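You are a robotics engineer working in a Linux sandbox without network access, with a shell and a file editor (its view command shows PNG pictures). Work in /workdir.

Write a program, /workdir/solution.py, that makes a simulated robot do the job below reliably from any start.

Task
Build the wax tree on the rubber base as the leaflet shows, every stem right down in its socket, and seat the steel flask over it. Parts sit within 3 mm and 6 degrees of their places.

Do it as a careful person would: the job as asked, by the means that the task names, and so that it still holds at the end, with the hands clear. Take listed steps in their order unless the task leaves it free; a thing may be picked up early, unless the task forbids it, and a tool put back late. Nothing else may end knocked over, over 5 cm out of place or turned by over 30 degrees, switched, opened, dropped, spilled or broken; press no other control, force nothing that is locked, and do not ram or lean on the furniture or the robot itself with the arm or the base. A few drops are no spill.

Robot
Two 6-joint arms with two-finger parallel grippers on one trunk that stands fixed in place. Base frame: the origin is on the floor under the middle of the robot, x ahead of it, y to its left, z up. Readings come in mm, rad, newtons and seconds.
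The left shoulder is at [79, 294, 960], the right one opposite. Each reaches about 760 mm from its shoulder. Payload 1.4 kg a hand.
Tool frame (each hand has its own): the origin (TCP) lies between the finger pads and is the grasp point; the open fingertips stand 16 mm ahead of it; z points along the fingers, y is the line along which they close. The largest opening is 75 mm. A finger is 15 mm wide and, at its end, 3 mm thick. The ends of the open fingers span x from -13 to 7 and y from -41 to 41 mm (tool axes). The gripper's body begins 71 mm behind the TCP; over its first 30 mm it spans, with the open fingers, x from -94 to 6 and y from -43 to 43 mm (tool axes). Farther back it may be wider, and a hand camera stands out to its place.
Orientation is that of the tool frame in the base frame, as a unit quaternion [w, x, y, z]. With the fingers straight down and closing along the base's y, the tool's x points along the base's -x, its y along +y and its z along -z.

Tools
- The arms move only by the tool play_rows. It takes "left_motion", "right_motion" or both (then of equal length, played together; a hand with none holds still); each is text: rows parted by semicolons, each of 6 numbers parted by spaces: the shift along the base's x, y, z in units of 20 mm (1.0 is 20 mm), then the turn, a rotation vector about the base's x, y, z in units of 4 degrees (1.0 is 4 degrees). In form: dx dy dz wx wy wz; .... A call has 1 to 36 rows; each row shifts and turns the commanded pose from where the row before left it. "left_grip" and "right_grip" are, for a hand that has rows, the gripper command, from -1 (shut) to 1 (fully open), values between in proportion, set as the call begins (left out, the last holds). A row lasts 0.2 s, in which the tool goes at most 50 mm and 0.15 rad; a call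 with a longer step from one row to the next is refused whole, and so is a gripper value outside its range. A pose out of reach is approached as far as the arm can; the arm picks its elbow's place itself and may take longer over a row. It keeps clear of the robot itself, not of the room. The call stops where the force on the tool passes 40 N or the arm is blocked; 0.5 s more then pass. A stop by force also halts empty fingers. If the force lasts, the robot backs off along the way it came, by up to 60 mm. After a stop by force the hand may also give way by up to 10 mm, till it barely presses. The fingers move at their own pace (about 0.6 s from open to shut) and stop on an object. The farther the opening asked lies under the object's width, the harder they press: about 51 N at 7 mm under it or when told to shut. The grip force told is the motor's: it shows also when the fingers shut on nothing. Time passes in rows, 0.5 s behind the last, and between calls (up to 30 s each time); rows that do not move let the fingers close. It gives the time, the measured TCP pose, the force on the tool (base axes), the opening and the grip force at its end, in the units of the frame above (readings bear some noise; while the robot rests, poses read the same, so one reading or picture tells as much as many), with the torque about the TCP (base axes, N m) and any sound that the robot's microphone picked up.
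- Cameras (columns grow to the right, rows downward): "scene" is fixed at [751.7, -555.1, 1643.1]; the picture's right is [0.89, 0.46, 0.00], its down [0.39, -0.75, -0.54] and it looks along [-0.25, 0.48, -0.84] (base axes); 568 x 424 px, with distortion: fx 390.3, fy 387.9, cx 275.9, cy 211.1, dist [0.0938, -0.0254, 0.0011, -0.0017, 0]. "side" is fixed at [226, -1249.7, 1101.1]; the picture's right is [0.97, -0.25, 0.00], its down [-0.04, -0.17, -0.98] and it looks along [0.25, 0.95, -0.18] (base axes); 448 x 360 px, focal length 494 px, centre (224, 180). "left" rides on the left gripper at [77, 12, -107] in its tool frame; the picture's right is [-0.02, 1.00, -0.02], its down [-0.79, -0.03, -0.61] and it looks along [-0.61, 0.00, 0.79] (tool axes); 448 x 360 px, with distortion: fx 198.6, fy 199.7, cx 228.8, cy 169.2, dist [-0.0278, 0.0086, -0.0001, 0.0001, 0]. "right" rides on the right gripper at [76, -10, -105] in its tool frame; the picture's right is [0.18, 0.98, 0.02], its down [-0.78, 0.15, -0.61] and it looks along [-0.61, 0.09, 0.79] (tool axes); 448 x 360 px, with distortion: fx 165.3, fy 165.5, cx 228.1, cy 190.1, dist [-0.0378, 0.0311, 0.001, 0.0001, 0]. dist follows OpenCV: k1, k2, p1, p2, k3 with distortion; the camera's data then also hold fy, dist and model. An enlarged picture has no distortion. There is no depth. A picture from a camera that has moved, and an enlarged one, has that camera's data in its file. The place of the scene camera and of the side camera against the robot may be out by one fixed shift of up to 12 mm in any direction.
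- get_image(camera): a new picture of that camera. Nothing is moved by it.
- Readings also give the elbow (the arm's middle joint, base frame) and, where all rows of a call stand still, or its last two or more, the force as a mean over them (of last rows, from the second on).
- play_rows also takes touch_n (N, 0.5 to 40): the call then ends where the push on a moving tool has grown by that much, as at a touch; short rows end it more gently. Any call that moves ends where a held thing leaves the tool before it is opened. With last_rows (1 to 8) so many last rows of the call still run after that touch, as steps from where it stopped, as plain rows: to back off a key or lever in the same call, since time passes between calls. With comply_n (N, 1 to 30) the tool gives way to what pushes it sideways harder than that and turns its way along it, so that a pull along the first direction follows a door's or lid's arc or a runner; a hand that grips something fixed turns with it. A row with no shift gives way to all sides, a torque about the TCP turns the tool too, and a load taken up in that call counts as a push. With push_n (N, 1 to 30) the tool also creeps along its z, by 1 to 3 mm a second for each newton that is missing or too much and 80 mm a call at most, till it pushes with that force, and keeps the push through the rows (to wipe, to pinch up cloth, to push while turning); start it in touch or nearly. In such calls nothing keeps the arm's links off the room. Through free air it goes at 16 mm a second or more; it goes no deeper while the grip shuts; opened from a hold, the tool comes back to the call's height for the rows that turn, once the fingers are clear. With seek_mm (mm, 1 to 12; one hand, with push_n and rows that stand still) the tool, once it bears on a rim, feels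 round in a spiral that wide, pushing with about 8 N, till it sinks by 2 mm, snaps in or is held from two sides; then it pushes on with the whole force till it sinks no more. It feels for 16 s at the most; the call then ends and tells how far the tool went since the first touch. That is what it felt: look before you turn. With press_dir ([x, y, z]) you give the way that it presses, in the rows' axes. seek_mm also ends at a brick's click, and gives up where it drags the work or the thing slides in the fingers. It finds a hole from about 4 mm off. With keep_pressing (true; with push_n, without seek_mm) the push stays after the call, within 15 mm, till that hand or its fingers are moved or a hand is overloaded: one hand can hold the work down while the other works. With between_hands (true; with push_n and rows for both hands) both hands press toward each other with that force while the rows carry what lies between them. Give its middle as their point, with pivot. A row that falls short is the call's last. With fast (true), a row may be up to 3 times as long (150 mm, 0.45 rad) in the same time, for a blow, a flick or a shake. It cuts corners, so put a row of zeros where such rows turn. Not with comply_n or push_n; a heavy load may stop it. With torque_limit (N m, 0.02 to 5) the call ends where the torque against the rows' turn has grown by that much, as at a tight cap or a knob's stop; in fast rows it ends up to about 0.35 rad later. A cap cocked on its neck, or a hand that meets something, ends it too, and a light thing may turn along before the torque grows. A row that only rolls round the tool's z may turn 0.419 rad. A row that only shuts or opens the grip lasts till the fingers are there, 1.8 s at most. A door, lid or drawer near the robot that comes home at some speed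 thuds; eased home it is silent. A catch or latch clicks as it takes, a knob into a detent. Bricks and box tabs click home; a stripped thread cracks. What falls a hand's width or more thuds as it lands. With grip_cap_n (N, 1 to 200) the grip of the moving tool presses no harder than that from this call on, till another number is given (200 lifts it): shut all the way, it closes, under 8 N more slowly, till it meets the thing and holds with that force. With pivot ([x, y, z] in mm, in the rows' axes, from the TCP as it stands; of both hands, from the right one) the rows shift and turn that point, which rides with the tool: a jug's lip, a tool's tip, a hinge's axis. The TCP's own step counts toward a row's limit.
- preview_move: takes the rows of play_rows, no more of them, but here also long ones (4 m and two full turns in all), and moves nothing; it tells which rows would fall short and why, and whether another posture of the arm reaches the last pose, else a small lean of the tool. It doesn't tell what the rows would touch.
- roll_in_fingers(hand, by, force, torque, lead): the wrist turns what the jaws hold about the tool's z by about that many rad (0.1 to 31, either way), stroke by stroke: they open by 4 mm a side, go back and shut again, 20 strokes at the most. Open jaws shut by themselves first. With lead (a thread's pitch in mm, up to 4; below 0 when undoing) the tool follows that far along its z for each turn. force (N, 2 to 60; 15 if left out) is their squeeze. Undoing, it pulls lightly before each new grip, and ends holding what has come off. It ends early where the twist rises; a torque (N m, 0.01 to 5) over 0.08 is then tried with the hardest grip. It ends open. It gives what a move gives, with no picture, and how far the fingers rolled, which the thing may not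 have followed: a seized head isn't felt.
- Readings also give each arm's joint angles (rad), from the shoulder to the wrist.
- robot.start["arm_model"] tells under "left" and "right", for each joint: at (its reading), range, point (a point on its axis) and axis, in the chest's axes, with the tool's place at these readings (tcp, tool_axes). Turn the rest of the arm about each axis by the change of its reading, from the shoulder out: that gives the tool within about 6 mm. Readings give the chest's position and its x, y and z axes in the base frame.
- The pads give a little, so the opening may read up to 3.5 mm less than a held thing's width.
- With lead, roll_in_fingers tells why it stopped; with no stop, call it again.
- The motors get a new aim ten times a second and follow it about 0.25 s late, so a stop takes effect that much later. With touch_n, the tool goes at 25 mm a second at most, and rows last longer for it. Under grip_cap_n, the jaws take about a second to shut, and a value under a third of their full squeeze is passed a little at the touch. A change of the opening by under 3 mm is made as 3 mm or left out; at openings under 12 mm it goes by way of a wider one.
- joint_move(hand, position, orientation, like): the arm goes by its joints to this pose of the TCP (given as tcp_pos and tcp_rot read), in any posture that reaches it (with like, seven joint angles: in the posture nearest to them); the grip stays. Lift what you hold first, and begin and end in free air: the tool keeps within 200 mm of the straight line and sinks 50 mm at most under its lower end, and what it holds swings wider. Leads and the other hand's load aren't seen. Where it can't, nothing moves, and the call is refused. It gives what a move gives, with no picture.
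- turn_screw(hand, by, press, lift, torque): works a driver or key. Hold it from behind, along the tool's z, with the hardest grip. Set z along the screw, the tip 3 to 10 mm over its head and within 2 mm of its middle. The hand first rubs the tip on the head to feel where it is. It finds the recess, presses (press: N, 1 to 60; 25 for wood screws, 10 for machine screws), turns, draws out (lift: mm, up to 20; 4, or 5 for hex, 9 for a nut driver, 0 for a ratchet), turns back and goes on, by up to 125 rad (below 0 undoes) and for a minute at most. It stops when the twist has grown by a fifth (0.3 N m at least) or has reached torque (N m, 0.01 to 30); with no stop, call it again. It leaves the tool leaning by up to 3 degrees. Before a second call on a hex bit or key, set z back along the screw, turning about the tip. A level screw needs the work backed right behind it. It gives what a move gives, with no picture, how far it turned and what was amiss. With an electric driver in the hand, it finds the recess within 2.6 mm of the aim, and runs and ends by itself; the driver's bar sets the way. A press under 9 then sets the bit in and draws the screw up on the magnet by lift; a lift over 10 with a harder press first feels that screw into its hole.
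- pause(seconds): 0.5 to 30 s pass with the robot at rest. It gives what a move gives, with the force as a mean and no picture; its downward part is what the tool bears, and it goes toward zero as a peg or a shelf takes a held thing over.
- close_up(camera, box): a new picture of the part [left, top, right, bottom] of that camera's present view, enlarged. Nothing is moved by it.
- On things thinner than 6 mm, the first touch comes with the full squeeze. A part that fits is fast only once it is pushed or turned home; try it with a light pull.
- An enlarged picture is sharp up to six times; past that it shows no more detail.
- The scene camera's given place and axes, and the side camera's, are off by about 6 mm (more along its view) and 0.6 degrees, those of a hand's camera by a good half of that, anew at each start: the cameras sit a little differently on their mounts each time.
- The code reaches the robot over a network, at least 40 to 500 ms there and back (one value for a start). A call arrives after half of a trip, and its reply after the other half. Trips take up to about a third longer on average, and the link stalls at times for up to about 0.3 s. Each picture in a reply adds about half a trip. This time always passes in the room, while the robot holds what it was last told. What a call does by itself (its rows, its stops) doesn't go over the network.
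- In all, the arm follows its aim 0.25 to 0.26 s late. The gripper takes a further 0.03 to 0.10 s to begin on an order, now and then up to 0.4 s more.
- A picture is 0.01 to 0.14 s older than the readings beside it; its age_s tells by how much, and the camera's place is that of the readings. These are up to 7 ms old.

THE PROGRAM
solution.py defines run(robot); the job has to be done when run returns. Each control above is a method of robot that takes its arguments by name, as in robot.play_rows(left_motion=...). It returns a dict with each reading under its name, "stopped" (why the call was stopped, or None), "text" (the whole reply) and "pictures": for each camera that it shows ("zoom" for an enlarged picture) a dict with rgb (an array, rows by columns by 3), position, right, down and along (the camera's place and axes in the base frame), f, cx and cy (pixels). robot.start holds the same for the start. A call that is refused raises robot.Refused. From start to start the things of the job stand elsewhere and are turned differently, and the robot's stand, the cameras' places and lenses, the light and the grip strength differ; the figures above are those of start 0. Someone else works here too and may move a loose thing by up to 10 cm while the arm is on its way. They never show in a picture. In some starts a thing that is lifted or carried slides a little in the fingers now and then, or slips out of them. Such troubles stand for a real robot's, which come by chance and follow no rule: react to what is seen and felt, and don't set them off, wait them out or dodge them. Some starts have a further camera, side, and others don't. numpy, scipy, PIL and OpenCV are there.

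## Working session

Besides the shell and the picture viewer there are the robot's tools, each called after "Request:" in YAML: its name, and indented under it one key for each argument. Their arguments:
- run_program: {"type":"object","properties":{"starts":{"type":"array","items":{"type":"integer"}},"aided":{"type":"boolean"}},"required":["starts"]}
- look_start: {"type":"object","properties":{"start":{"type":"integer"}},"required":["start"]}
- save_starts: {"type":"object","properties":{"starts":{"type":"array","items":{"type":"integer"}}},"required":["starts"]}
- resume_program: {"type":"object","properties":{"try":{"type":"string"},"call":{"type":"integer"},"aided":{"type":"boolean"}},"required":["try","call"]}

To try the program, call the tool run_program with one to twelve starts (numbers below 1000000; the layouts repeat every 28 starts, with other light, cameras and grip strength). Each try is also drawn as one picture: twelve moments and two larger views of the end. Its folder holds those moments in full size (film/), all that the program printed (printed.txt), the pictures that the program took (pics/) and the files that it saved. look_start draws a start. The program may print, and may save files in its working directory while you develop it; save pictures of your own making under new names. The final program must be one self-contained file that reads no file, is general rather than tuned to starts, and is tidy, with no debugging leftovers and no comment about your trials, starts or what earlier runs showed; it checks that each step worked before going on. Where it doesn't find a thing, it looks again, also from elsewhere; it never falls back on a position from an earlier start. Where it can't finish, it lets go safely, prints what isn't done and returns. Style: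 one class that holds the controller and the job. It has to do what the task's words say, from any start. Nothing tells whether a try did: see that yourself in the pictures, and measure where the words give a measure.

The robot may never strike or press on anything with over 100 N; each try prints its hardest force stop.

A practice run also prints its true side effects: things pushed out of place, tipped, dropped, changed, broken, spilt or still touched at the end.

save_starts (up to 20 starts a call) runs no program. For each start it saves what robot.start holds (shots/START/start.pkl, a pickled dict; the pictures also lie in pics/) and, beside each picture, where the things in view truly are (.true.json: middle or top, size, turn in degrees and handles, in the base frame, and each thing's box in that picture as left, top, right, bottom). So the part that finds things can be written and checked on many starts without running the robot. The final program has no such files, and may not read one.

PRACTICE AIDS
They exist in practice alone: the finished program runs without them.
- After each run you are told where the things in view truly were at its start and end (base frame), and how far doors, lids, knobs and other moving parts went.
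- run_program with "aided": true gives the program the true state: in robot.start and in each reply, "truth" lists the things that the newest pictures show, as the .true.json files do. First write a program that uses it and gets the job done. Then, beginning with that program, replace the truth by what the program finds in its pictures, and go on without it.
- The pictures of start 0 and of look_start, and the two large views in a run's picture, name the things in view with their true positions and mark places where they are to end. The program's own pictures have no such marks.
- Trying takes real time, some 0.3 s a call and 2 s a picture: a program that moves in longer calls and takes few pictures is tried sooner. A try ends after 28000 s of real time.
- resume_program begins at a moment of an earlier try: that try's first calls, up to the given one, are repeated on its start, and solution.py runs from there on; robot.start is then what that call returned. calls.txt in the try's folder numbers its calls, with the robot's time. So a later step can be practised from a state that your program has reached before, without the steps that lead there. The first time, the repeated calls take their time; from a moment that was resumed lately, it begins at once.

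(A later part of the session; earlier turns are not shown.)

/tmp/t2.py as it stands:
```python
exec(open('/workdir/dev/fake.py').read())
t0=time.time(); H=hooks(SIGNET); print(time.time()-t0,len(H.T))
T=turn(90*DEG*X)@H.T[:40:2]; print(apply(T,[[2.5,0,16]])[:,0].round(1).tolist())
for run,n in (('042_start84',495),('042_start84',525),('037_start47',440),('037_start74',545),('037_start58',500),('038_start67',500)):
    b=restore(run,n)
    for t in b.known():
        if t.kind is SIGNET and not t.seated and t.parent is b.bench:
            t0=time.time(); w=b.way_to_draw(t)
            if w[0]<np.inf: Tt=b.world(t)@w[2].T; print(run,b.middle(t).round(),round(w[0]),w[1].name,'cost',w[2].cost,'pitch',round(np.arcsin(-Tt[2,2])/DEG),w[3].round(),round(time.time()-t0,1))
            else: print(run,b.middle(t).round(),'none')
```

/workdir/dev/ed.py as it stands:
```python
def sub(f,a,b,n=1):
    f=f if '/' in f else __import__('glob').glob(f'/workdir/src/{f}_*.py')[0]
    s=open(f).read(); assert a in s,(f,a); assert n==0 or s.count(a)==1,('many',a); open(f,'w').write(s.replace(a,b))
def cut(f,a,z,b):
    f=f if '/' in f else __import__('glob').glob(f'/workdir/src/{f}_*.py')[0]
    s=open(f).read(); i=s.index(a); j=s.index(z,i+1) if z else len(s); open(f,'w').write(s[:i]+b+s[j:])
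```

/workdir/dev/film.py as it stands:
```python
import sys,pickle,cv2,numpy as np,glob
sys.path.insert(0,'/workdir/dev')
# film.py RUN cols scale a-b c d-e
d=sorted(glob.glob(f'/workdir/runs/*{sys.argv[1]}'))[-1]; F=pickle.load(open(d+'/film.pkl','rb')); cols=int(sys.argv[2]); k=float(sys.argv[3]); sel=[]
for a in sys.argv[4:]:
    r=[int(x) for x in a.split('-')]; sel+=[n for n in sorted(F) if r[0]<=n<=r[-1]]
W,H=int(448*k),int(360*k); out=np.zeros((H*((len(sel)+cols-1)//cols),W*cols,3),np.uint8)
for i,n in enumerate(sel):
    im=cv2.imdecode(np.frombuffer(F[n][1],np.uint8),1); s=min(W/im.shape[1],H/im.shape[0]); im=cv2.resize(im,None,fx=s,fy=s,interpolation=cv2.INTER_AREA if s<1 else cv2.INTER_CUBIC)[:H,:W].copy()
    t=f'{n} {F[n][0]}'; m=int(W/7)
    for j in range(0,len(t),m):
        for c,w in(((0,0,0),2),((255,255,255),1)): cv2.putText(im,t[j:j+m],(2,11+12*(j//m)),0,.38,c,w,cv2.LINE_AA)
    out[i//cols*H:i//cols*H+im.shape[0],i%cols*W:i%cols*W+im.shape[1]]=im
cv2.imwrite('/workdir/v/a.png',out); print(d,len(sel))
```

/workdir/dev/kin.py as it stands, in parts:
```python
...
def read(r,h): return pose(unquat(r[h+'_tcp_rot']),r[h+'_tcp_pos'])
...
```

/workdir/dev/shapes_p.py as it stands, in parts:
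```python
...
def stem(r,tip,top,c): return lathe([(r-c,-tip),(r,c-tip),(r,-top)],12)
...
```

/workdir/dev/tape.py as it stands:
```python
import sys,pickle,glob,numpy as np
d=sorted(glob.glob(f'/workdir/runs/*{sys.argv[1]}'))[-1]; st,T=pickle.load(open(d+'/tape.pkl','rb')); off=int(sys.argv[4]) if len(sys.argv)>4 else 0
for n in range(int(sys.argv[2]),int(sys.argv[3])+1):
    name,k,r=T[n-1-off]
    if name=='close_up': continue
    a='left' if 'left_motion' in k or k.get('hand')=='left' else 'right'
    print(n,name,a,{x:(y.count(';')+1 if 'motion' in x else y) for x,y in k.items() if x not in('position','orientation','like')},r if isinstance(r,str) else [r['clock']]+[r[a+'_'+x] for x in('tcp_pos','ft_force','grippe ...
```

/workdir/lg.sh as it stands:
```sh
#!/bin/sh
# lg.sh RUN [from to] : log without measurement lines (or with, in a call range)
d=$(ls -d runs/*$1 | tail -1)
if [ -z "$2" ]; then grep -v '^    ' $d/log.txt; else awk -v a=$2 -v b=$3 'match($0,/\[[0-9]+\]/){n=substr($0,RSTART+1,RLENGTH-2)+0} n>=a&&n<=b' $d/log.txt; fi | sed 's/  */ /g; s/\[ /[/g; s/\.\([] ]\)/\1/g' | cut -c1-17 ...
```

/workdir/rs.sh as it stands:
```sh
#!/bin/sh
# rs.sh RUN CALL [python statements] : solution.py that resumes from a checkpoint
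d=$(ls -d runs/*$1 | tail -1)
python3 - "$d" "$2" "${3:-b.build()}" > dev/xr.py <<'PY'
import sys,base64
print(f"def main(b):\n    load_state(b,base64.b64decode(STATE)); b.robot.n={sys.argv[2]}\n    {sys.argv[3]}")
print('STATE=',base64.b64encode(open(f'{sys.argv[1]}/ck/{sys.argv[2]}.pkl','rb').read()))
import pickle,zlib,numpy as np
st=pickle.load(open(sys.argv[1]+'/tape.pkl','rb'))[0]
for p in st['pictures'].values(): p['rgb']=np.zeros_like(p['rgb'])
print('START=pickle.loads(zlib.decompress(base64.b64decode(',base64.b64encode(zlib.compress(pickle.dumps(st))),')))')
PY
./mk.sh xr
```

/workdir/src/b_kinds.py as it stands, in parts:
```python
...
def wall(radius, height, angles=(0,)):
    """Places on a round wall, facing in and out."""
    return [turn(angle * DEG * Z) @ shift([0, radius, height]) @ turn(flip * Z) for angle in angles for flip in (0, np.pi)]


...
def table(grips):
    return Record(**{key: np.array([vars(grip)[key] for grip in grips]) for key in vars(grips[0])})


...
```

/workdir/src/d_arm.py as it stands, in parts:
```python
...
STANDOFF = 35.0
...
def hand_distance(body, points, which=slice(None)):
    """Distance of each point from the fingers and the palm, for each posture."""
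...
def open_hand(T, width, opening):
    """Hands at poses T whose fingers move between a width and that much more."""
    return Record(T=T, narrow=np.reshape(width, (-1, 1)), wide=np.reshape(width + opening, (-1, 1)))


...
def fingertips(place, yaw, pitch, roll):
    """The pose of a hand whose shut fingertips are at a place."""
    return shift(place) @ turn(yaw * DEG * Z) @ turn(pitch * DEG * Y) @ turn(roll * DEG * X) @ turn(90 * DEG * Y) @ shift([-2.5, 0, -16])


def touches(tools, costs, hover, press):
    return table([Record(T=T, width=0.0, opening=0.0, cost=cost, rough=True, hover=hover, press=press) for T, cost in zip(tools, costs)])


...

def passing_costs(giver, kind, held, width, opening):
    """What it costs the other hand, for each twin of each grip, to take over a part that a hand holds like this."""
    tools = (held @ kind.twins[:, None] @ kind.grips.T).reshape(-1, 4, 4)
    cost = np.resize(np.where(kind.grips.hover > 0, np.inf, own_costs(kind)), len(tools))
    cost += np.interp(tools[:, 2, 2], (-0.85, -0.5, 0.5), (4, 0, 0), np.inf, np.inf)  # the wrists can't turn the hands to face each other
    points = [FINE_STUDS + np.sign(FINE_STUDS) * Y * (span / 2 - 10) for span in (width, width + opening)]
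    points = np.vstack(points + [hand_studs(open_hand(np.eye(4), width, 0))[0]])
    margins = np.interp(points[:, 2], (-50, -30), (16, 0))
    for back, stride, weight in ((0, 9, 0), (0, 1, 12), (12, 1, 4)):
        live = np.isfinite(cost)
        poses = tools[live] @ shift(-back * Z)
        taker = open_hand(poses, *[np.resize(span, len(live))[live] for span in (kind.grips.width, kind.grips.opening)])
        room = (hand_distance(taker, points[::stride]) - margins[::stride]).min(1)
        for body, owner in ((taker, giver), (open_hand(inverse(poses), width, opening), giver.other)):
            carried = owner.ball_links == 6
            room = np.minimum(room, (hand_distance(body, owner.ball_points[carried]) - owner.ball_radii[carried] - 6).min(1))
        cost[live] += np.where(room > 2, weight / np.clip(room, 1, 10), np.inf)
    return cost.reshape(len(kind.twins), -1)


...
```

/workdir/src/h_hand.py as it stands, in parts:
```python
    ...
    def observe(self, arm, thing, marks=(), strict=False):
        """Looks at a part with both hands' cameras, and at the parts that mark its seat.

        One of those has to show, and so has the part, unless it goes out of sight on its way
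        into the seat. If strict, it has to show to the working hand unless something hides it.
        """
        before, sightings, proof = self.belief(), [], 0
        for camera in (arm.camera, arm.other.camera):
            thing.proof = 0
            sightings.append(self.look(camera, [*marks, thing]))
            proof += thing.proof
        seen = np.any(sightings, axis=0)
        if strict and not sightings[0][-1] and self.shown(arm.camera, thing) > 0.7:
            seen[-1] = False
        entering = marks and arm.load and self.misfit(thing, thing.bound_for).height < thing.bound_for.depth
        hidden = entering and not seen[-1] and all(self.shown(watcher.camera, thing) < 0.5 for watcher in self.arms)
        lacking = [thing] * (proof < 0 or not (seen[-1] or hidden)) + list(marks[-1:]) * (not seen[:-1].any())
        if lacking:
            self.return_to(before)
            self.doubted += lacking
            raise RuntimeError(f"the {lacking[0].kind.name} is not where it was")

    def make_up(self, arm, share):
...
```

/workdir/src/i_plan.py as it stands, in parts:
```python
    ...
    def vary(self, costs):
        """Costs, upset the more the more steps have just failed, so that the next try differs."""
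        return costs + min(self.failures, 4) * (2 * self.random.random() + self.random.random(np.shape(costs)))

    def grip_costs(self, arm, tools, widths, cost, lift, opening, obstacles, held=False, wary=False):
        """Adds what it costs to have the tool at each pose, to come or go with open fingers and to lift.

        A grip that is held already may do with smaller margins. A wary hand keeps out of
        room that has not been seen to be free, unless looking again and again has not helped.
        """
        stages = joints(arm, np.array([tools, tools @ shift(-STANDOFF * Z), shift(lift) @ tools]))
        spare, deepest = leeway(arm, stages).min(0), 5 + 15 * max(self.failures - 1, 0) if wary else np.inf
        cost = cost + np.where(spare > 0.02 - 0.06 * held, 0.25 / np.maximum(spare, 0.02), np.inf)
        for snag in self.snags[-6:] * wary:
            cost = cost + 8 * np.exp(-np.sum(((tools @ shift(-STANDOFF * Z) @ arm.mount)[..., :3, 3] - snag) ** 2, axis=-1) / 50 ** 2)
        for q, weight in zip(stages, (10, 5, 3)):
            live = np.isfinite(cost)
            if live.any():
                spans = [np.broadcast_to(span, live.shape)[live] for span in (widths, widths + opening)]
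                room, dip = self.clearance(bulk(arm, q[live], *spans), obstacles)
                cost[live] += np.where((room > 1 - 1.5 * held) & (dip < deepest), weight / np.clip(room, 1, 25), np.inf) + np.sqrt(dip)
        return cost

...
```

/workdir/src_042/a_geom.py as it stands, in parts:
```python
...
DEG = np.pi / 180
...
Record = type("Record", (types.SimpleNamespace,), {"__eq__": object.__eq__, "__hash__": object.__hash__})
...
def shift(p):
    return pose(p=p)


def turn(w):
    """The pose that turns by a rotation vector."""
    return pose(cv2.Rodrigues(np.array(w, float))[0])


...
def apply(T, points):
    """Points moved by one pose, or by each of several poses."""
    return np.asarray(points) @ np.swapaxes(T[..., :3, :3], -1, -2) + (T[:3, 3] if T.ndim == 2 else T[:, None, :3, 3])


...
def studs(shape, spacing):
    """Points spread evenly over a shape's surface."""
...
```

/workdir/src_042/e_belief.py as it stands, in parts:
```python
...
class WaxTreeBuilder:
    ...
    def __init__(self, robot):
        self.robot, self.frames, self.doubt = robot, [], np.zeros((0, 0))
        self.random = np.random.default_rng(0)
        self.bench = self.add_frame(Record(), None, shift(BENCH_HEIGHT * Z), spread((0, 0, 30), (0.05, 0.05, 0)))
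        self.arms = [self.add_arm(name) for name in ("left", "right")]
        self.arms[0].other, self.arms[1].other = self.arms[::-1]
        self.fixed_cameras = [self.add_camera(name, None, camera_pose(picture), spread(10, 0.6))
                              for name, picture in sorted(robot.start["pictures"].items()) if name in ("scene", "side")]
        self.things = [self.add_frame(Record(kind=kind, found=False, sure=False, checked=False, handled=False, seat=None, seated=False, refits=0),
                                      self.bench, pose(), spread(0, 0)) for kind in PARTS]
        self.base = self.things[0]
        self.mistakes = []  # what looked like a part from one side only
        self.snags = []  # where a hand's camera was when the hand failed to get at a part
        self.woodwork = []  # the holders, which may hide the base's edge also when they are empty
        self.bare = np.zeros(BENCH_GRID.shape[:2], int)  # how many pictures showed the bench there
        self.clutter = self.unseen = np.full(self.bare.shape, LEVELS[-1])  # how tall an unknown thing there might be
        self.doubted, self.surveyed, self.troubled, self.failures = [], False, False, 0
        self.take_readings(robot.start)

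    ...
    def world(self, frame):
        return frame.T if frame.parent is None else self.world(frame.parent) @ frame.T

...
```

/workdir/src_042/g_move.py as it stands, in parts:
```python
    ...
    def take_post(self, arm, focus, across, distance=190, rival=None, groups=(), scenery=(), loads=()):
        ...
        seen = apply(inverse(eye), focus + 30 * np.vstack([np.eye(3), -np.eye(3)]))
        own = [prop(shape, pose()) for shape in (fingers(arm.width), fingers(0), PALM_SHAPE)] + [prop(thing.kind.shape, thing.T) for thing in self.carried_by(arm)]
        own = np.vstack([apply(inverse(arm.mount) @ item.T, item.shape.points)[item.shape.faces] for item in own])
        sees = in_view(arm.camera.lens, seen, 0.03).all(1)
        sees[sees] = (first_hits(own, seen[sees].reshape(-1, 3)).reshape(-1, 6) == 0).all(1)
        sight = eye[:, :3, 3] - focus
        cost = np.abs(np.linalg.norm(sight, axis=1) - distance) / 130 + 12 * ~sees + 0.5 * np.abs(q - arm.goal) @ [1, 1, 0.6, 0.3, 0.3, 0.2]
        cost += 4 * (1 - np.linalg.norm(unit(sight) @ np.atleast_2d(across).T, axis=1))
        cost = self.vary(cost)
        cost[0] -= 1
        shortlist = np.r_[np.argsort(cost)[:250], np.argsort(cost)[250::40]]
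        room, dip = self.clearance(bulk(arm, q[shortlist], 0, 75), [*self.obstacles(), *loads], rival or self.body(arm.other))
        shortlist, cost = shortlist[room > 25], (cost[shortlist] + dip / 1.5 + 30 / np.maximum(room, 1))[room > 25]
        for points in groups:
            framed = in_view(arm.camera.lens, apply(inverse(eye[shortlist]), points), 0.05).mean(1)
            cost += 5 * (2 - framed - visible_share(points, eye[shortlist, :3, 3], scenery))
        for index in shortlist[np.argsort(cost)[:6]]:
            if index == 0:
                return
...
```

View /workdir/v/a.png

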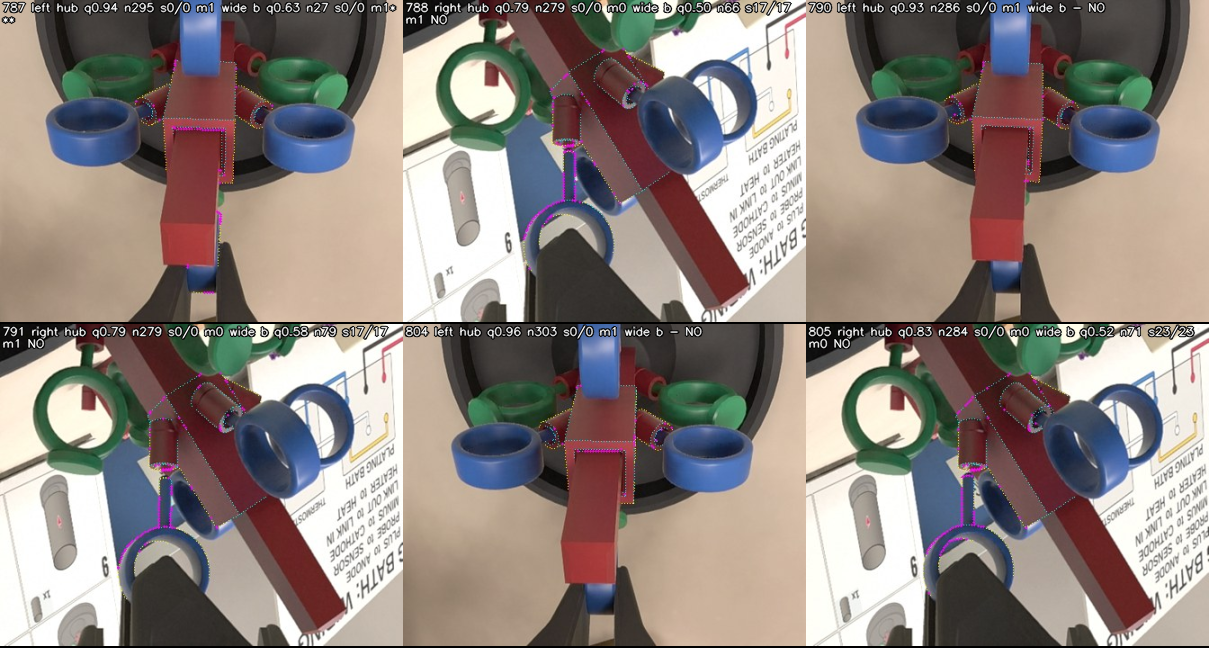

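```bash
cd /workdir && export OMP_NUM_THREADS=1 OPENBLAS_NUM_THREADS=1; ./lg.sh 046_start84 505 520 | cut -c1-100; python3 dev/film.py 046_start84 3 0.8 505-506 508-509 517-519
```

```text
 [505] left signet q0.81 n377 s40/40 m1 [1.6 -0.2 0.8 -0.2 0.1 0.4]
 [506] right signet q0.90 n158 s25/25 m1 [3.4 -1.8 0.7 0.1 -0.1 0 ]
 dock [506] 9 [-0.1 -0.2 -0.5] [0 0 -0] F [-0 -0 0]
 [508] left signet q0.84 n364 s42/42 m10* [0.9 -0.2 0.4 1.6 -0.9 7.4]
 [509] right signet q0.92 n126 s24/24 m1 [1.9 -1 0.2 0.2 -0.2 0.2]
 dock [509] 0 [0.6 -1.8 -2.1] [-2 -7 3] F [0 -0 6]
 drawn [2 0.4 0.7] [-2 -0 -0]
SEARCH signet ring
 [512] left wide b q0.85 n132 s0/0 m2 [1.7 -0.9 1.1 -0 -0 -0.4]
 [513] left hub - NO 
 [514] left wide b q0.95 n150 s0/0 m3 [-0.1 -0.5 0.1 -0.6 -0 0.5]
 [513] left hub - NO 
 [514] left wide b q0.95 n151 s0/0 m3 [-0.9 -1 2.1 -0.8 0.3 0.2]
 [512] left wide b q0.87 n139 s0/0 m1 [0.6 -0.4 -0.6 -0.1 0.2 -0.3]
 [514] left wide b q0.95 n151 s0/0 m3 [-0.9 -1 2.1 -0.8 0.3 0.2]
 [512] left wide b q0.87 n139 s0/0 m1 [0.6 -0.4 -0.6 -0.1 0.2 -0.3]
 [513] left hub - NO 
 bearings left 2 3
 [517] left finger q0.90 n234 s32/32 m0 [0.2 0 0 0 -0.1 -0.1]
 [517] identify left signet ring [252 368 735] 0.9 True
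costs [16] [16]
PICK signet ring [255 380 746] left 3.0 [-0.9 0 0.5 -15.8 0 21 ] pitch 54
 turn 3.61 0 3.61 1.2
/workdir/runs/046_start84 5
```

View /workdir/v/a.png

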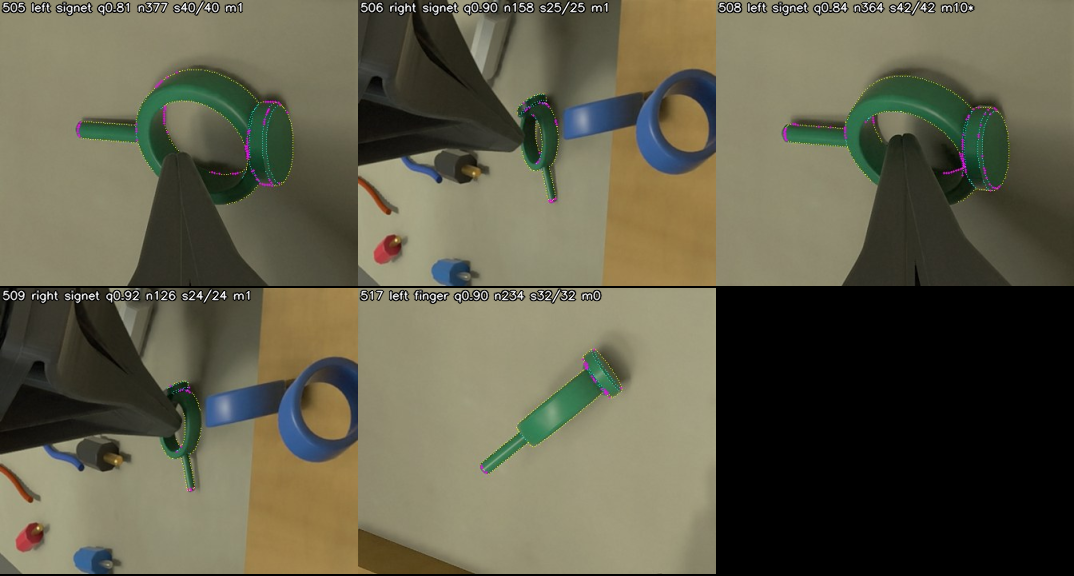

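```bash
cd /workdir && export OMP_NUM_THREADS=1 OPENBLAS_NUM_THREADS=1; cat > /tmp/e4.py <<'EOF'
exec(open('/workdir/dev/ed.py').read())
cut('d','''def touches(tools, costs, hover, press):''','''def passing_costs(''','''def touch(T, cost=0.0, hover=0.0, press=0.0):
    """A way to set shut fingers on a part, told like a grip."""
    return Record(T=T, width=0.0, opening=0.0, cost=cost, rough=True, hover=hover, press=press)


@functools.cache
def hooks(kind):
    """Ways to draw a lying ring over the bench with shut fingertips: dipped steeply into its hole, or else pressed on its far wall."""
    points, ways = apply(turn(90 * DEG * X), studs(kind.shape, 1.5)), []
    for yaw, side in itertools.product(np.arange(0, 360, 10) * DEG, (1, -1)):
        for pitch, roll in ((80, 70), (90, 10), (90, 70), (105, 10), (115, 30)):
            ways.append(touch(turn(yaw * Z) @ fingertips(0 * Z, 0, pitch, side * roll) @ shift((105 - pitch) / 15 * X), 0, 9, 0.5))
        for (far, cost), (pitch, roll) in itertools.product(((13.5, 8), (10.5, 11), (0, 28), (-8, 30)), ((28, 85), (35, 85), (35, 60), (45, 30))):
            T = turn(yaw * Z) @ fingertips([far, 0, 10], 0, pitch, side * roll)
            for _ in range(5):
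                T[2, 3] -= hand_distance(open_hand(T[None], 0, 0), points).min()
            ways.append(touch(T, cost, 9, 3))
    ways = table(ways)
    ways.T = turn(-90 * DEG * X) @ ways.T
    return ways


# Ways to set shut fingertips before one side of a ring that stands in the rack, so as to swivel it on its stem.
PRODS = table([touch(fingertips([x, -9, 0], *angles)) for x, *angles in itertools.product((-10, 10), (60, 90, 120), (25, 40, 55, 75), range(-90, 91, 45))])


''')
sub('h','''            self.doubted += lacking
''','''            self.doubted += lacking
            self.snags.append(self.world(arm.other.camera)[:3, 3])
''')
sub('g','''        cost = self.vary(cost)
        cost[0] -= 1
''','''        cost = self.vary(cost + self.snag_costs(eye) * (self.failures > 0))
        cost[0] -= 1
''')
sub('i','''        for snag in self.snags[-6:] * wary:
            cost = cost + 8 * np.exp(-np.sum(((tools @ shift(-STANDOFF * Z) @ arm.mount)[..., :3, 3] - snag) ** 2, axis=-1) / 50 ** 2)
''','''        if wary:
            cost = cost + self.snag_costs(tools @ shift(-STANDOFF * Z) @ arm.mount)
''')
sub('i','''    def grip_costs(self''','''    def snag_costs(self, eyes):
        """What it costs to have a hand's camera near where it was when one of the last steps failed."""
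        return sum(8 * np.exp(-np.sum((eyes[..., :3, 3] - snag) ** 2, axis=-1) / 50 ** 2) for snag in self.snags[-8:])

    def grip_costs(self''')
sub('e',"# where a hand's camera was when the hand failed to get at a part","# where the hands' cameras were when a step failed")
EOF
python3 /tmp/e4.py; sed -i 's/H.T\[:40:2\]/H.T[:21]/' /tmp/t2.py; python3 /tmp/t2.py; ./rs.sh 042_start84 495 "b.troubled=False; b.next_step(); b.next_step()"
```

```text
0.5877375602722168 1512
[[-0.6, 1.6, -0.1], [-1.0, 0.2, 0.0], [-0.3, 0.9, 0.0], [0.0, 0.0, 0.0], [0.5, -0.3, -0.2], [13.5, 0.0, 5.1], [13.5, 0.0, 4.8], [13.5, 0.0, 6.5], [13.5, 0.0, 6.2], [10.5, 0.0, 5.7], [10.5, 0.0, 5.5], [10.5, 0.0, 5.5], [10.5, 0.0, 4.8], [0.0, 0.0, 3.6], [0.0, 0.0, 2.9], [0.0, 0.0, 3.1], [0.0, 0.0, 1.8], [-8.0, 0.0, 5.5], [-8.0, 0.0, 5.2], [-8.0, 0.0, 6.3], [-8.0, 0.0, 5.7]]
042_start84 [236. 386. 735.] -8 left cost 0 pitch 69 [75.  0.  0.] 2.8
042_start84 [238. 384. 736.] -10 left cost 0 pitch 70 [75.  0.  0.] 2.9
037_start47 [756.  65. 750.] 47 left cost 8 pitch 30 [-37.  65.   0.] 2.1
037_start47 [674.  74. 750.] 11 left cost 8 pitch 43 [-52.  30.   0.] 5.9
037_start47 [702. 229. 750.] 14 left cost 0 pitch 63 [-45.   0.   0.] 2.3
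037_start74 [689.  24. 742.] 11 left cost 8 pitch 36 [-65.  37.   0.] 4.8
037_start58 [688.  88. 732.] 8 left cost 8 pitch 45 [-65.  37.   0.] 3.8
038_start67 [ 354. -106.  735.] none
038_start67 [387. 317. 735.] none
```

Request:
resume_program:
  try: "042_start84"
  call: 495

```text
start 84: the program ran to its end; ended at 821 s after 16 calls; force stops 0; side effects: tree signet0 is still touched; picture: runs/047_start84/film.png
truly, at the start (base frame, mm): rubber sprue base middle [458.0, 19.0, 743.0], turned -106.0 degrees; square wax sprue middle [542.0, -74.0, 801.0], turned 93.0 degrees; wax sprue hub middle [531.0, -158.0, 749.0], turned 113.0 degrees; signet ring pattern middle [249.0, 382.0, 736.0], turned 129.0 degrees; signet ring pattern middle [417.0, 430.0, 737.0], turned 3.0 degrees; signet ring pattern middle [333.0, 99.0, 736.0], turned 76.0 degrees; signet ring pattern middle [341.0, -24.0, 736.0], turned -8.0 degrees; wax sprue hub middle [341.0, -138.0, 749.0], turned -5.0 degrees; wide band pattern middle [297.0, 285.0, 757.0], turned -68.0 degrees; wide band pattern middle [309.0, 243.0, 757.0], turned 44.0 degrees; wide band pattern middle [321.0, 201.0, 757.0], turned 176.0 degrees; wide band pattern middle [333.0, 158.0, 757.0], turned -156.0 degrees; wax sprue hub middle [457.0, -334.0, 749.0], turned 121.0 degrees; solitaire pattern middle [347.0, 299.0, 757.0], turned 48.0 degrees; solitaire pattern middle [359.0, 257.0, 757.0], turned 117.0 degrees; solitaire pattern middle [371.0, 215.0, 757.0], turned -77.0 degrees
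truly, at the end (base frame, mm): rubber sprue base middle [407.0, 32.0, 743.0], turned -136.0 degrees; square wax sprue middle [407.0, 32.0, 799.0], turned 134.0 degrees; wax sprue hub middle [407.0, 31.0, 771.0], turned 133.0 degrees; signet ring pattern middle [249.0, 383.0, 740.0], turned 130.0 degrees; signet ring pattern middle [423.0, 15.0, 776.0], turned 133.0 degrees; signet ring pattern middle [391.0, 15.0, 776.0], turned -137.0 degrees; signet ring pattern middle [423.0, 47.0, 776.0], turned -137.0 degrees; wax sprue hub middle [341.0, -138.0, 749.0], turned -5.0 degrees; wide band pattern middle [297.0, 285.0, 757.0], turned -68.0 degrees; wide band pattern middle [309.0, 243.0, 757.0], turned 44.0 degrees; wide band pattern middle [321.0, 201.0, 757.0], turned 176.0 degrees; wide band pattern middle [333.0, 158.0, 757.0], turned -156.0 degrees; wax sprue hub middle [457.0, -334.0, 749.0], turned 121.0 degrees; solitaire pattern middle [347.0, 299.0, 757.0], turned 48.0 degrees; solitaire pattern middle [359.0, 257.0, 757.0], turned 117.0 degrees; solitaire pattern middle [371.0, 215.0, 757.0], turned -77.0 degrees
RuntimeError: the signet ring is not where it was
seated 5 calls 511 time 26 wait 19
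```

```bash
cd /workdir && d=$(ls -d runs/0* | tail -1); echo $d; ./lg.sh ${d#runs/} | tail -32; for r in 76 78; do ./lg.sh 042_start$r 550 580 | grep -v "^ \[" | tail -12; done
```

```text
runs/047_start84
costs [1000] [1000]
DRAW signet ring [236 386 735] left 0.0 [-0.8 0.5 -0.2 3.2 -0 16 ] pitch 68 [58 -16 0]
 turn 3.9 0 3.9 1.7
 dock [502] 0 [-1.5 -5 -33.9] [1 -0 0] F [1 -0 -1]
 dock [505] 9 [-4.4 1 -1.2] [0 -1 -1] F [-1 0 2]
 dock [508] 9 [-1.1 -0.1 -0.7] [0 0 -0] F [-2 -0 1]
Traceback (most recent call last):
 File "solution.py", line 2452, in run
 File "solution.py", line 2461, in main
 File "solution.py", line 2315, in next_step
 File "solution.py", line 2250, in fetch
 File "solution.py", line 1701, in draw
 File "solution.py", line 1661, in dock
 File "solution.py", line 1640, in off_by
 File "solution.py", line 2420, in observe
 File "solution.py", line 1618, in observe
RuntimeError: the signet ring is not where it was

 fit [553] [-6.3 -5.3 36.3] [-1.4 2.5 1.3] F [0 0 1] lag [3.7 -5.5 -4.9]
 fit [556] [0.3 4.2 8.8] [0.4 -0.5 -0.9] F [3 1 -0] lag [-0.1 3.7 0.8]
 fit [559] [0.3 2.6 10.2] [0.2 -0.1 -0.6] F [0 1 0] lag [-0.1 2.4 -0.6]
 fit [562] [-1.1 0.7 8 ] [0.3 -0 -0.1] F [5 4 -1] lag [0.3 0.6 1.9]
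 fit [565] [-0.7 0.2 8 ] [0.2 0.3 0 ] F [3 2 0] lag [0.1 0.1 1.6]
 fit [568] [-0.2 0 3.2] [-0.4 0.3 -0.2] F [2 1 1] lag [-0.1 0.2 0.4]
 fit [571] [-0.3 0 0.1] [0.6 0.3 0.8] F [-5 -4 2] lag [0.3 0.5 -1.7]
TROUBLE [573] the right arm does not reach that far
 ck [573]
costs [13] [13]
PICK signet ring [424 39 778] left 10.8 [-0.6 -0 -0.8 10 -0 11 ] pitch 85
 dock [579] 0 [2.9 -0.8 -37.5] [-1 -6 -2] F [-1 -0 2]
 fit [557] [1.9 -1.5 7.1] [-1.6 -1.1 0.8] F [1 1 1] lag [-2.8 -0.5 1.6]
 fit [560] [-2.1 2.2 11.6] [1.5 0.7 -0.8] F [1 1 2] lag [2.5 1.4 -0.8]
 fit [563] [-1 0.2 10.2] [1.4 1.5 0.3] F [0 0 1] lag [0.5 -0.6 -0.3]
 fit [566] [0.5 -0.2 10.4] [-0.7 -0.5 0.4] F [0 -1 1] lag [0.4 0.3 -1.1]
 fit [569] [1.6 -1.9 1.9] [-5 -3 2.8] F [-1 -1 2] lag [0.4 -0.3 -0.8]
TROUBLE [569] the right arm does not reach that far
 ck [569]
 turn 3.01 0 3.01 1.48
 direct 17.6 passing 26.0 relay inf
INSERT signet ring right [0.26 -0.52 0.81]
 fit [577] [1.6 -2.8 25.4] [-0.3 -0.2 -0.7] F [3 2 -1] lag [-2.8 -3.8 2.2]
 fit [580] [-0.5 2 13.2] [1.5 1.8 -0.2] F [1 0 1] lag [1 1.1 -2.8]
```

```bash
cd /workdir && export OMP_NUM_THREADS=1 OPENBLAS_NUM_THREADS=1; python3 dev/tape.py 047_start84 503 510 495 | cut -c1-200; python3 dev/film.py 047_start84 4 0.7 507-508 510-511; ./lg.sh 042_start76 545 553 | grep -v "^ \["; ./lg.sh 042_start76 573 640 | grep -v "^ \[" | head -30;  ./lg.sh 042_start78 540 557 | grep -v "^ \["; ./lg.sh 042_start78 580 660 | grep -v "^ \["| head -30
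```

```text
503 play_rows left {'left_motion': 14} [813.6, [261.0, 386.3, 755.3], [-0.7, 0.5, 1.7], 0.0, 7.7]
506 play_rows left {'left_motion': 12} [817.2, [258.0, 384.6, 755.2], [-2.4, -0.1, 0.7], 0.0, 7.2]
509 play_rows left {'left_motion': 6} [819.6, [259.6, 385.3, 750.3], [0.4, -0.5, 6.1], 0.0, 8.0]
/workdir/runs/047_start84 4
 in hand [-0.7 -0.4 0.1 -2.2 -0.2 -0.3]
 ck [548]
 direct 15.4 passing inf relay inf
INSERT signet ring right [0.41 -0.4 0.82]
 fit [553] [-6.3 -5.3 36.3] [-1.4 2.5 1.3] F [0 0 1] lag [3.7 -5.5 -4.9]
TROUBLE [573] the right arm does not reach that far
 ck [573]
costs [13] [13]
PICK signet ring [424 39 778] left 10.8 [-0.6 -0 -0.8 10 -0 11 ] pitch 85
 dock [579] 0 [2.9 -0.8 -37.5] [-1 -6 -2] F [-1 -0 2]
 dock [582] 0.0 [0.3 -0.4 -0.2] [0 1 1] F [-0 -0 1]
 closed 9.2 34.8
 in hand [1.6 0.7 1.2 1.2 4.6 -0.1]
 ck [586]
 direct 12.1 passing inf relay inf
INSERT signet ring left [0.41 -0.41 0.82]
 fit [591] [2.5 1.4 30.7] [-1.2 -3.9 0.1] F [5 -3 0] lag [-1.5 -2.1 -2.1]
 fit [594] [3.1 -2 10.1] [-1 0.1 0.1] F [1 -0 -0] lag [2.1 1 -3.1]
 fit [597] [2.3 -0.5 9.9] [0.4 -0.1 0 ] F [2 -2 0] lag [1.4 0.7 -1.9]
 fit [600] [0.9 -0.4 11.8] [0.1 0.3 0 ] F [2 -2 0] lag [-0.7 0.2 -2.6]
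 fit [603] [0.7 -0.4 9.4] [-0 -0 -0] F [2 -2 0] lag [0.3 0.4 -0.2]
 fit [606] [-0.2 -0.6 1.6] [-0.7 0.4 -0.6] F [2 -2 -0] lag [0.4 0.9 0.4]
 fit [609] [-0.6 -0.5 -0.5] [-0.1 2.8 -0.1] F [-2 0 2] lag [-1.5 0.8 -0.6]
 fit [614] [-0.1 0.1 -0.5] [0.9 -4.2 0.7] F [-0 -0 -2] lag [1.3 -0.5 2.5]
 ck [614]
 turn 13.54 0 13.54 6.25
 tree signet ring 2.0 0.0 [-0.2 -0 -0.3 0.3 6.2 -1.5]
 tree signet ring 2.0 0.0 [-0.4 -0.2 0.2 0 -4.8 0.5]
 tree signet ring 2.0 0.0 [-0.1 -0.2 0.3 0.6 -4.3 -0.5]
 tree signet ring 2.0 0.0 [0.7 -0.3 0.8 1 -5.8 0.1]
 ck [623]
costs [6 6] [6]
PICK hub [464 -48 751] right 16.1 [-0.6 0 -0.8 20 0 31.6] pitch 50
 turn 3.54 0 3.54 1.2
 dock [632] 0 [1.8 1.4 -37.8] [-0 0 0] F [-0 -0 0]
 in hand [1 0.1 -0.1 0.4 0.2 0.7]
 ck [543]
 direct 4.5 passing inf relay inf
INSERT signet ring right [0.27 -0.51 0.82]
 fit [548] [2.1 -3.2 30.9] [-0.3 -0.7 0.4] F [-2 -1 1] lag [-1.4 -2.4 -0.5]
 fit [551] [1.5 -1.9 8 ] [-0.8 0.1 -0.9] F [0 -1 1] lag [-2.3 -1.3 0.5]
 fit [554] [-1.3 -0.5 9.9] [0 0.3 -0.1] F [-1 -0 0] lag [1.2 -0.4 0.4]
 fit [557] [1.9 -1.5 7.1] [-1.6 -1.1 0.8] F [1 1 1] lag [-2.8 -0.5 1.6]
 fit [580] [-0.5 2 13.2] [1.5 1.8 -0.2] F [1 0 1] lag [1 1.1 -2.8]
 fit [583] [2.6 -2.1 9 ] [-0.7 0.1 0.4] F [1 1 0] lag [-2.8 -1.7 -0.3]
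 fit [586] [1.3 -0.3 8 ] [-1.3 -1.1 -0.5] F [1 0 0] lag [-1.2 0.5 0.6]
 fit [589] [-1.6 0.4 10.2] [0.4 0.1 -0.1] F [0 -1 2] lag [1.4 0.2 0.4]
 fit [592] [1.3 -1.2 10.1] [0.3 -0.4 0.7] F [-2 -0 1] lag [-0.7 -1.2 -0.9]
 fit [595] [-1.4 1.7 10.2] [-0.1 0.1 -0.4] F [-0 0 -1] lag [1.5 1.6 0.1]
 fit [598] [0 0.5 9 ] [-0.2 0.2 -0.3] F [2 -0 1] lag [-0.5 0.6 0.5]
 fit [601] [0.5 -1.2 3.2] [-2.1 -0.3 0.6] F [-2 -3 2] lag [0.6 0.2 -0 ]
 fit [604] [-0.1 0.3 4.2] [6.3 2.3 -3.5] F [3 -2 3] lag [2.3 1 -4.6]
 fit [608] [0.8 -0.8 7.6] [-3.2 -2.1 2.6] F [-0 -1 1] lag [-2.3 -2.4 1.1]
 fit [611] [-1.1 2.2 11.1] [0.5 0.3 -0.2] F [0 -2 1] lag [1.7 2.1 -0.9]
 fit [614] [1.7 -0.6 7.5] [0.8 0.2 -1.9] F [2 -0 0] lag [-2.4 0.2 0.9]
 fit [617] [-0.3 -0.1 9.2] [-0.2 -0.4 1 ] F [2 1 0] lag [0.2 -0.5 0.5]
 fit [620] [0.9 -1.4 3.9] [-3.3 -1.1 2.9] F [-3 -2 1] lag [0.6 -1.2 -1.7]
 fit [623] [-0.3 0.5 4.2] [4.7 1.6 -4.5] F [3 -1 -0] lag [4.2 3.9 -2.7]
 fit [627] [-1.3 0.7 7.6] [-1.7 -1.1 3.7] F [2 -0 0] lag [-1.3 -0.9 1.8]
 fit [630] [0.4 0.4 9.6] [0.9 -0.1 -1.2] F [2 0 1] lag [-0.3 -0.3 -0.7]
 fit [633] [-1.9 -0.2 7.6] [2 -0.1 -2 ] F [-2 -4 3] lag [4.6 1 -3.6]
 fit [637] [-3.8 2.1 7.4] [-2.4 0.7 3.3] F [-0 -1 0] lag [4.6 0.5 -1.6]
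 fit [641] [-2.2 1.2 11.1] [0.9 -0.1 -0.5] F [-0 -2 1] lag [2.6 0.4 -0.7]
 fit [644] [1.4 0.8 8.4] [-0.2 0 0.1] F [2 -0 1] lag [-1.7 0.8 0.2]
 fit [647] [-1 -0.6 10.8] [0.1 -0.1 0.2] F [-0 -0 0] lag [1.6 -0.6 -0.7]
 fit [650] [0.1 -0.5 5.8] [2.8 1.9 -4.3] F [-1 -2 2] lag [3.5 1.2 -3.5]
 fit [654] [0.1 -1.4 2.9] [-3.1 -0.7 2.4] F [-2 -2 1] lag [1.1 -1.1 0.1]
 fit [657] [0 0.1 -0.2] [2.8 -1.1 -1.4] F [2 0 -1] lag [0.7 -0 -1.7]
```

View /workdir/v/a.png

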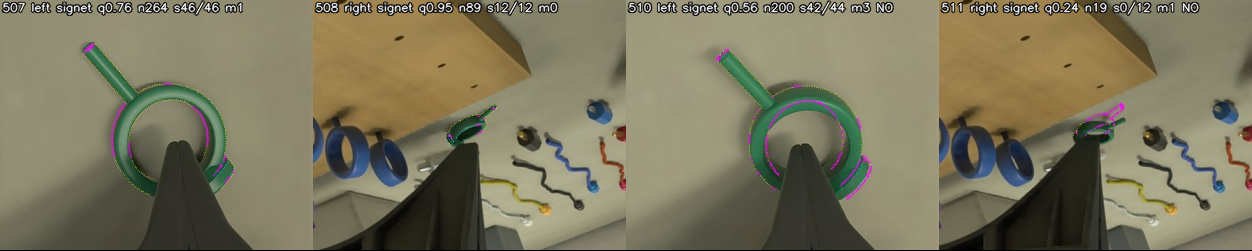

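```bash
cd /workdir && wc -l src/*.py && cat mk.sh rs.sh fz.sh
```

```text
   152 src/a_geom.py
   179 src/b_kinds.py
   266 src/c_vision.py
   329 src/d_arm.py
   171 src/e_belief.py
   320 src/f_look.py
   154 src/g_move.py
   319 src/h_hand.py
   190 src/i_plan.py
   273 src/j_job.py
  2353 total
#!/bin/sh
cat src/[a-y]_*.py dev/debug.py dev/$1.py > solution.py && python3 -m py_compile solution.py
#!/bin/sh
# rs.sh RUN CALL [python statements] : solution.py that resumes from a checkpoint
d=$(ls -d runs/*$1 | tail -1)
python3 - "$d" "$2" "${3:-b.build()}" > dev/xr.py <<'PY'
import sys,base64
print(f"def main(b):\n    load_state(b,base64.b64decode(STATE)); b.robot.n={sys.argv[2]}\n    {sys.argv[3]}")
print('STATE=',base64.b64encode(open(f'{sys.argv[1]}/ck/{sys.argv[2]}.pkl','rb').read()))
import pickle,zlib,numpy as np
st=pickle.load(open(sys.argv[1]+'/tape.pkl','rb'))[0]
for p in st['pictures'].values(): p['rgb']=np.zeros_like(p['rgb'])
print('START=pickle.loads(zlib.decompress(base64.b64decode(',base64.b64encode(zlib.compress(pickle.dumps(st))),')))')
PY
./mk.sh xr
#!/bin/sh
export OMP_NUM_THREADS=1 OPENBLAS_NUM_THREADS=1; S=$(date +%s | cut -c7-)
python3 dev/fuzz.py $1 ${S}1 ${2:-200} & python3 dev/fuzz.py $1 ${S}2 ${2:-200}; wait
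[ -n "$3" ] && python3 -c "
import pickle; a,b=[pickle.load(open(f'/tmp/miss$S{i}.pkl','rb')) for i in (1,2)]; print(*[a[k][:45] for k in a if k in b],sep=' | ')"
true
```

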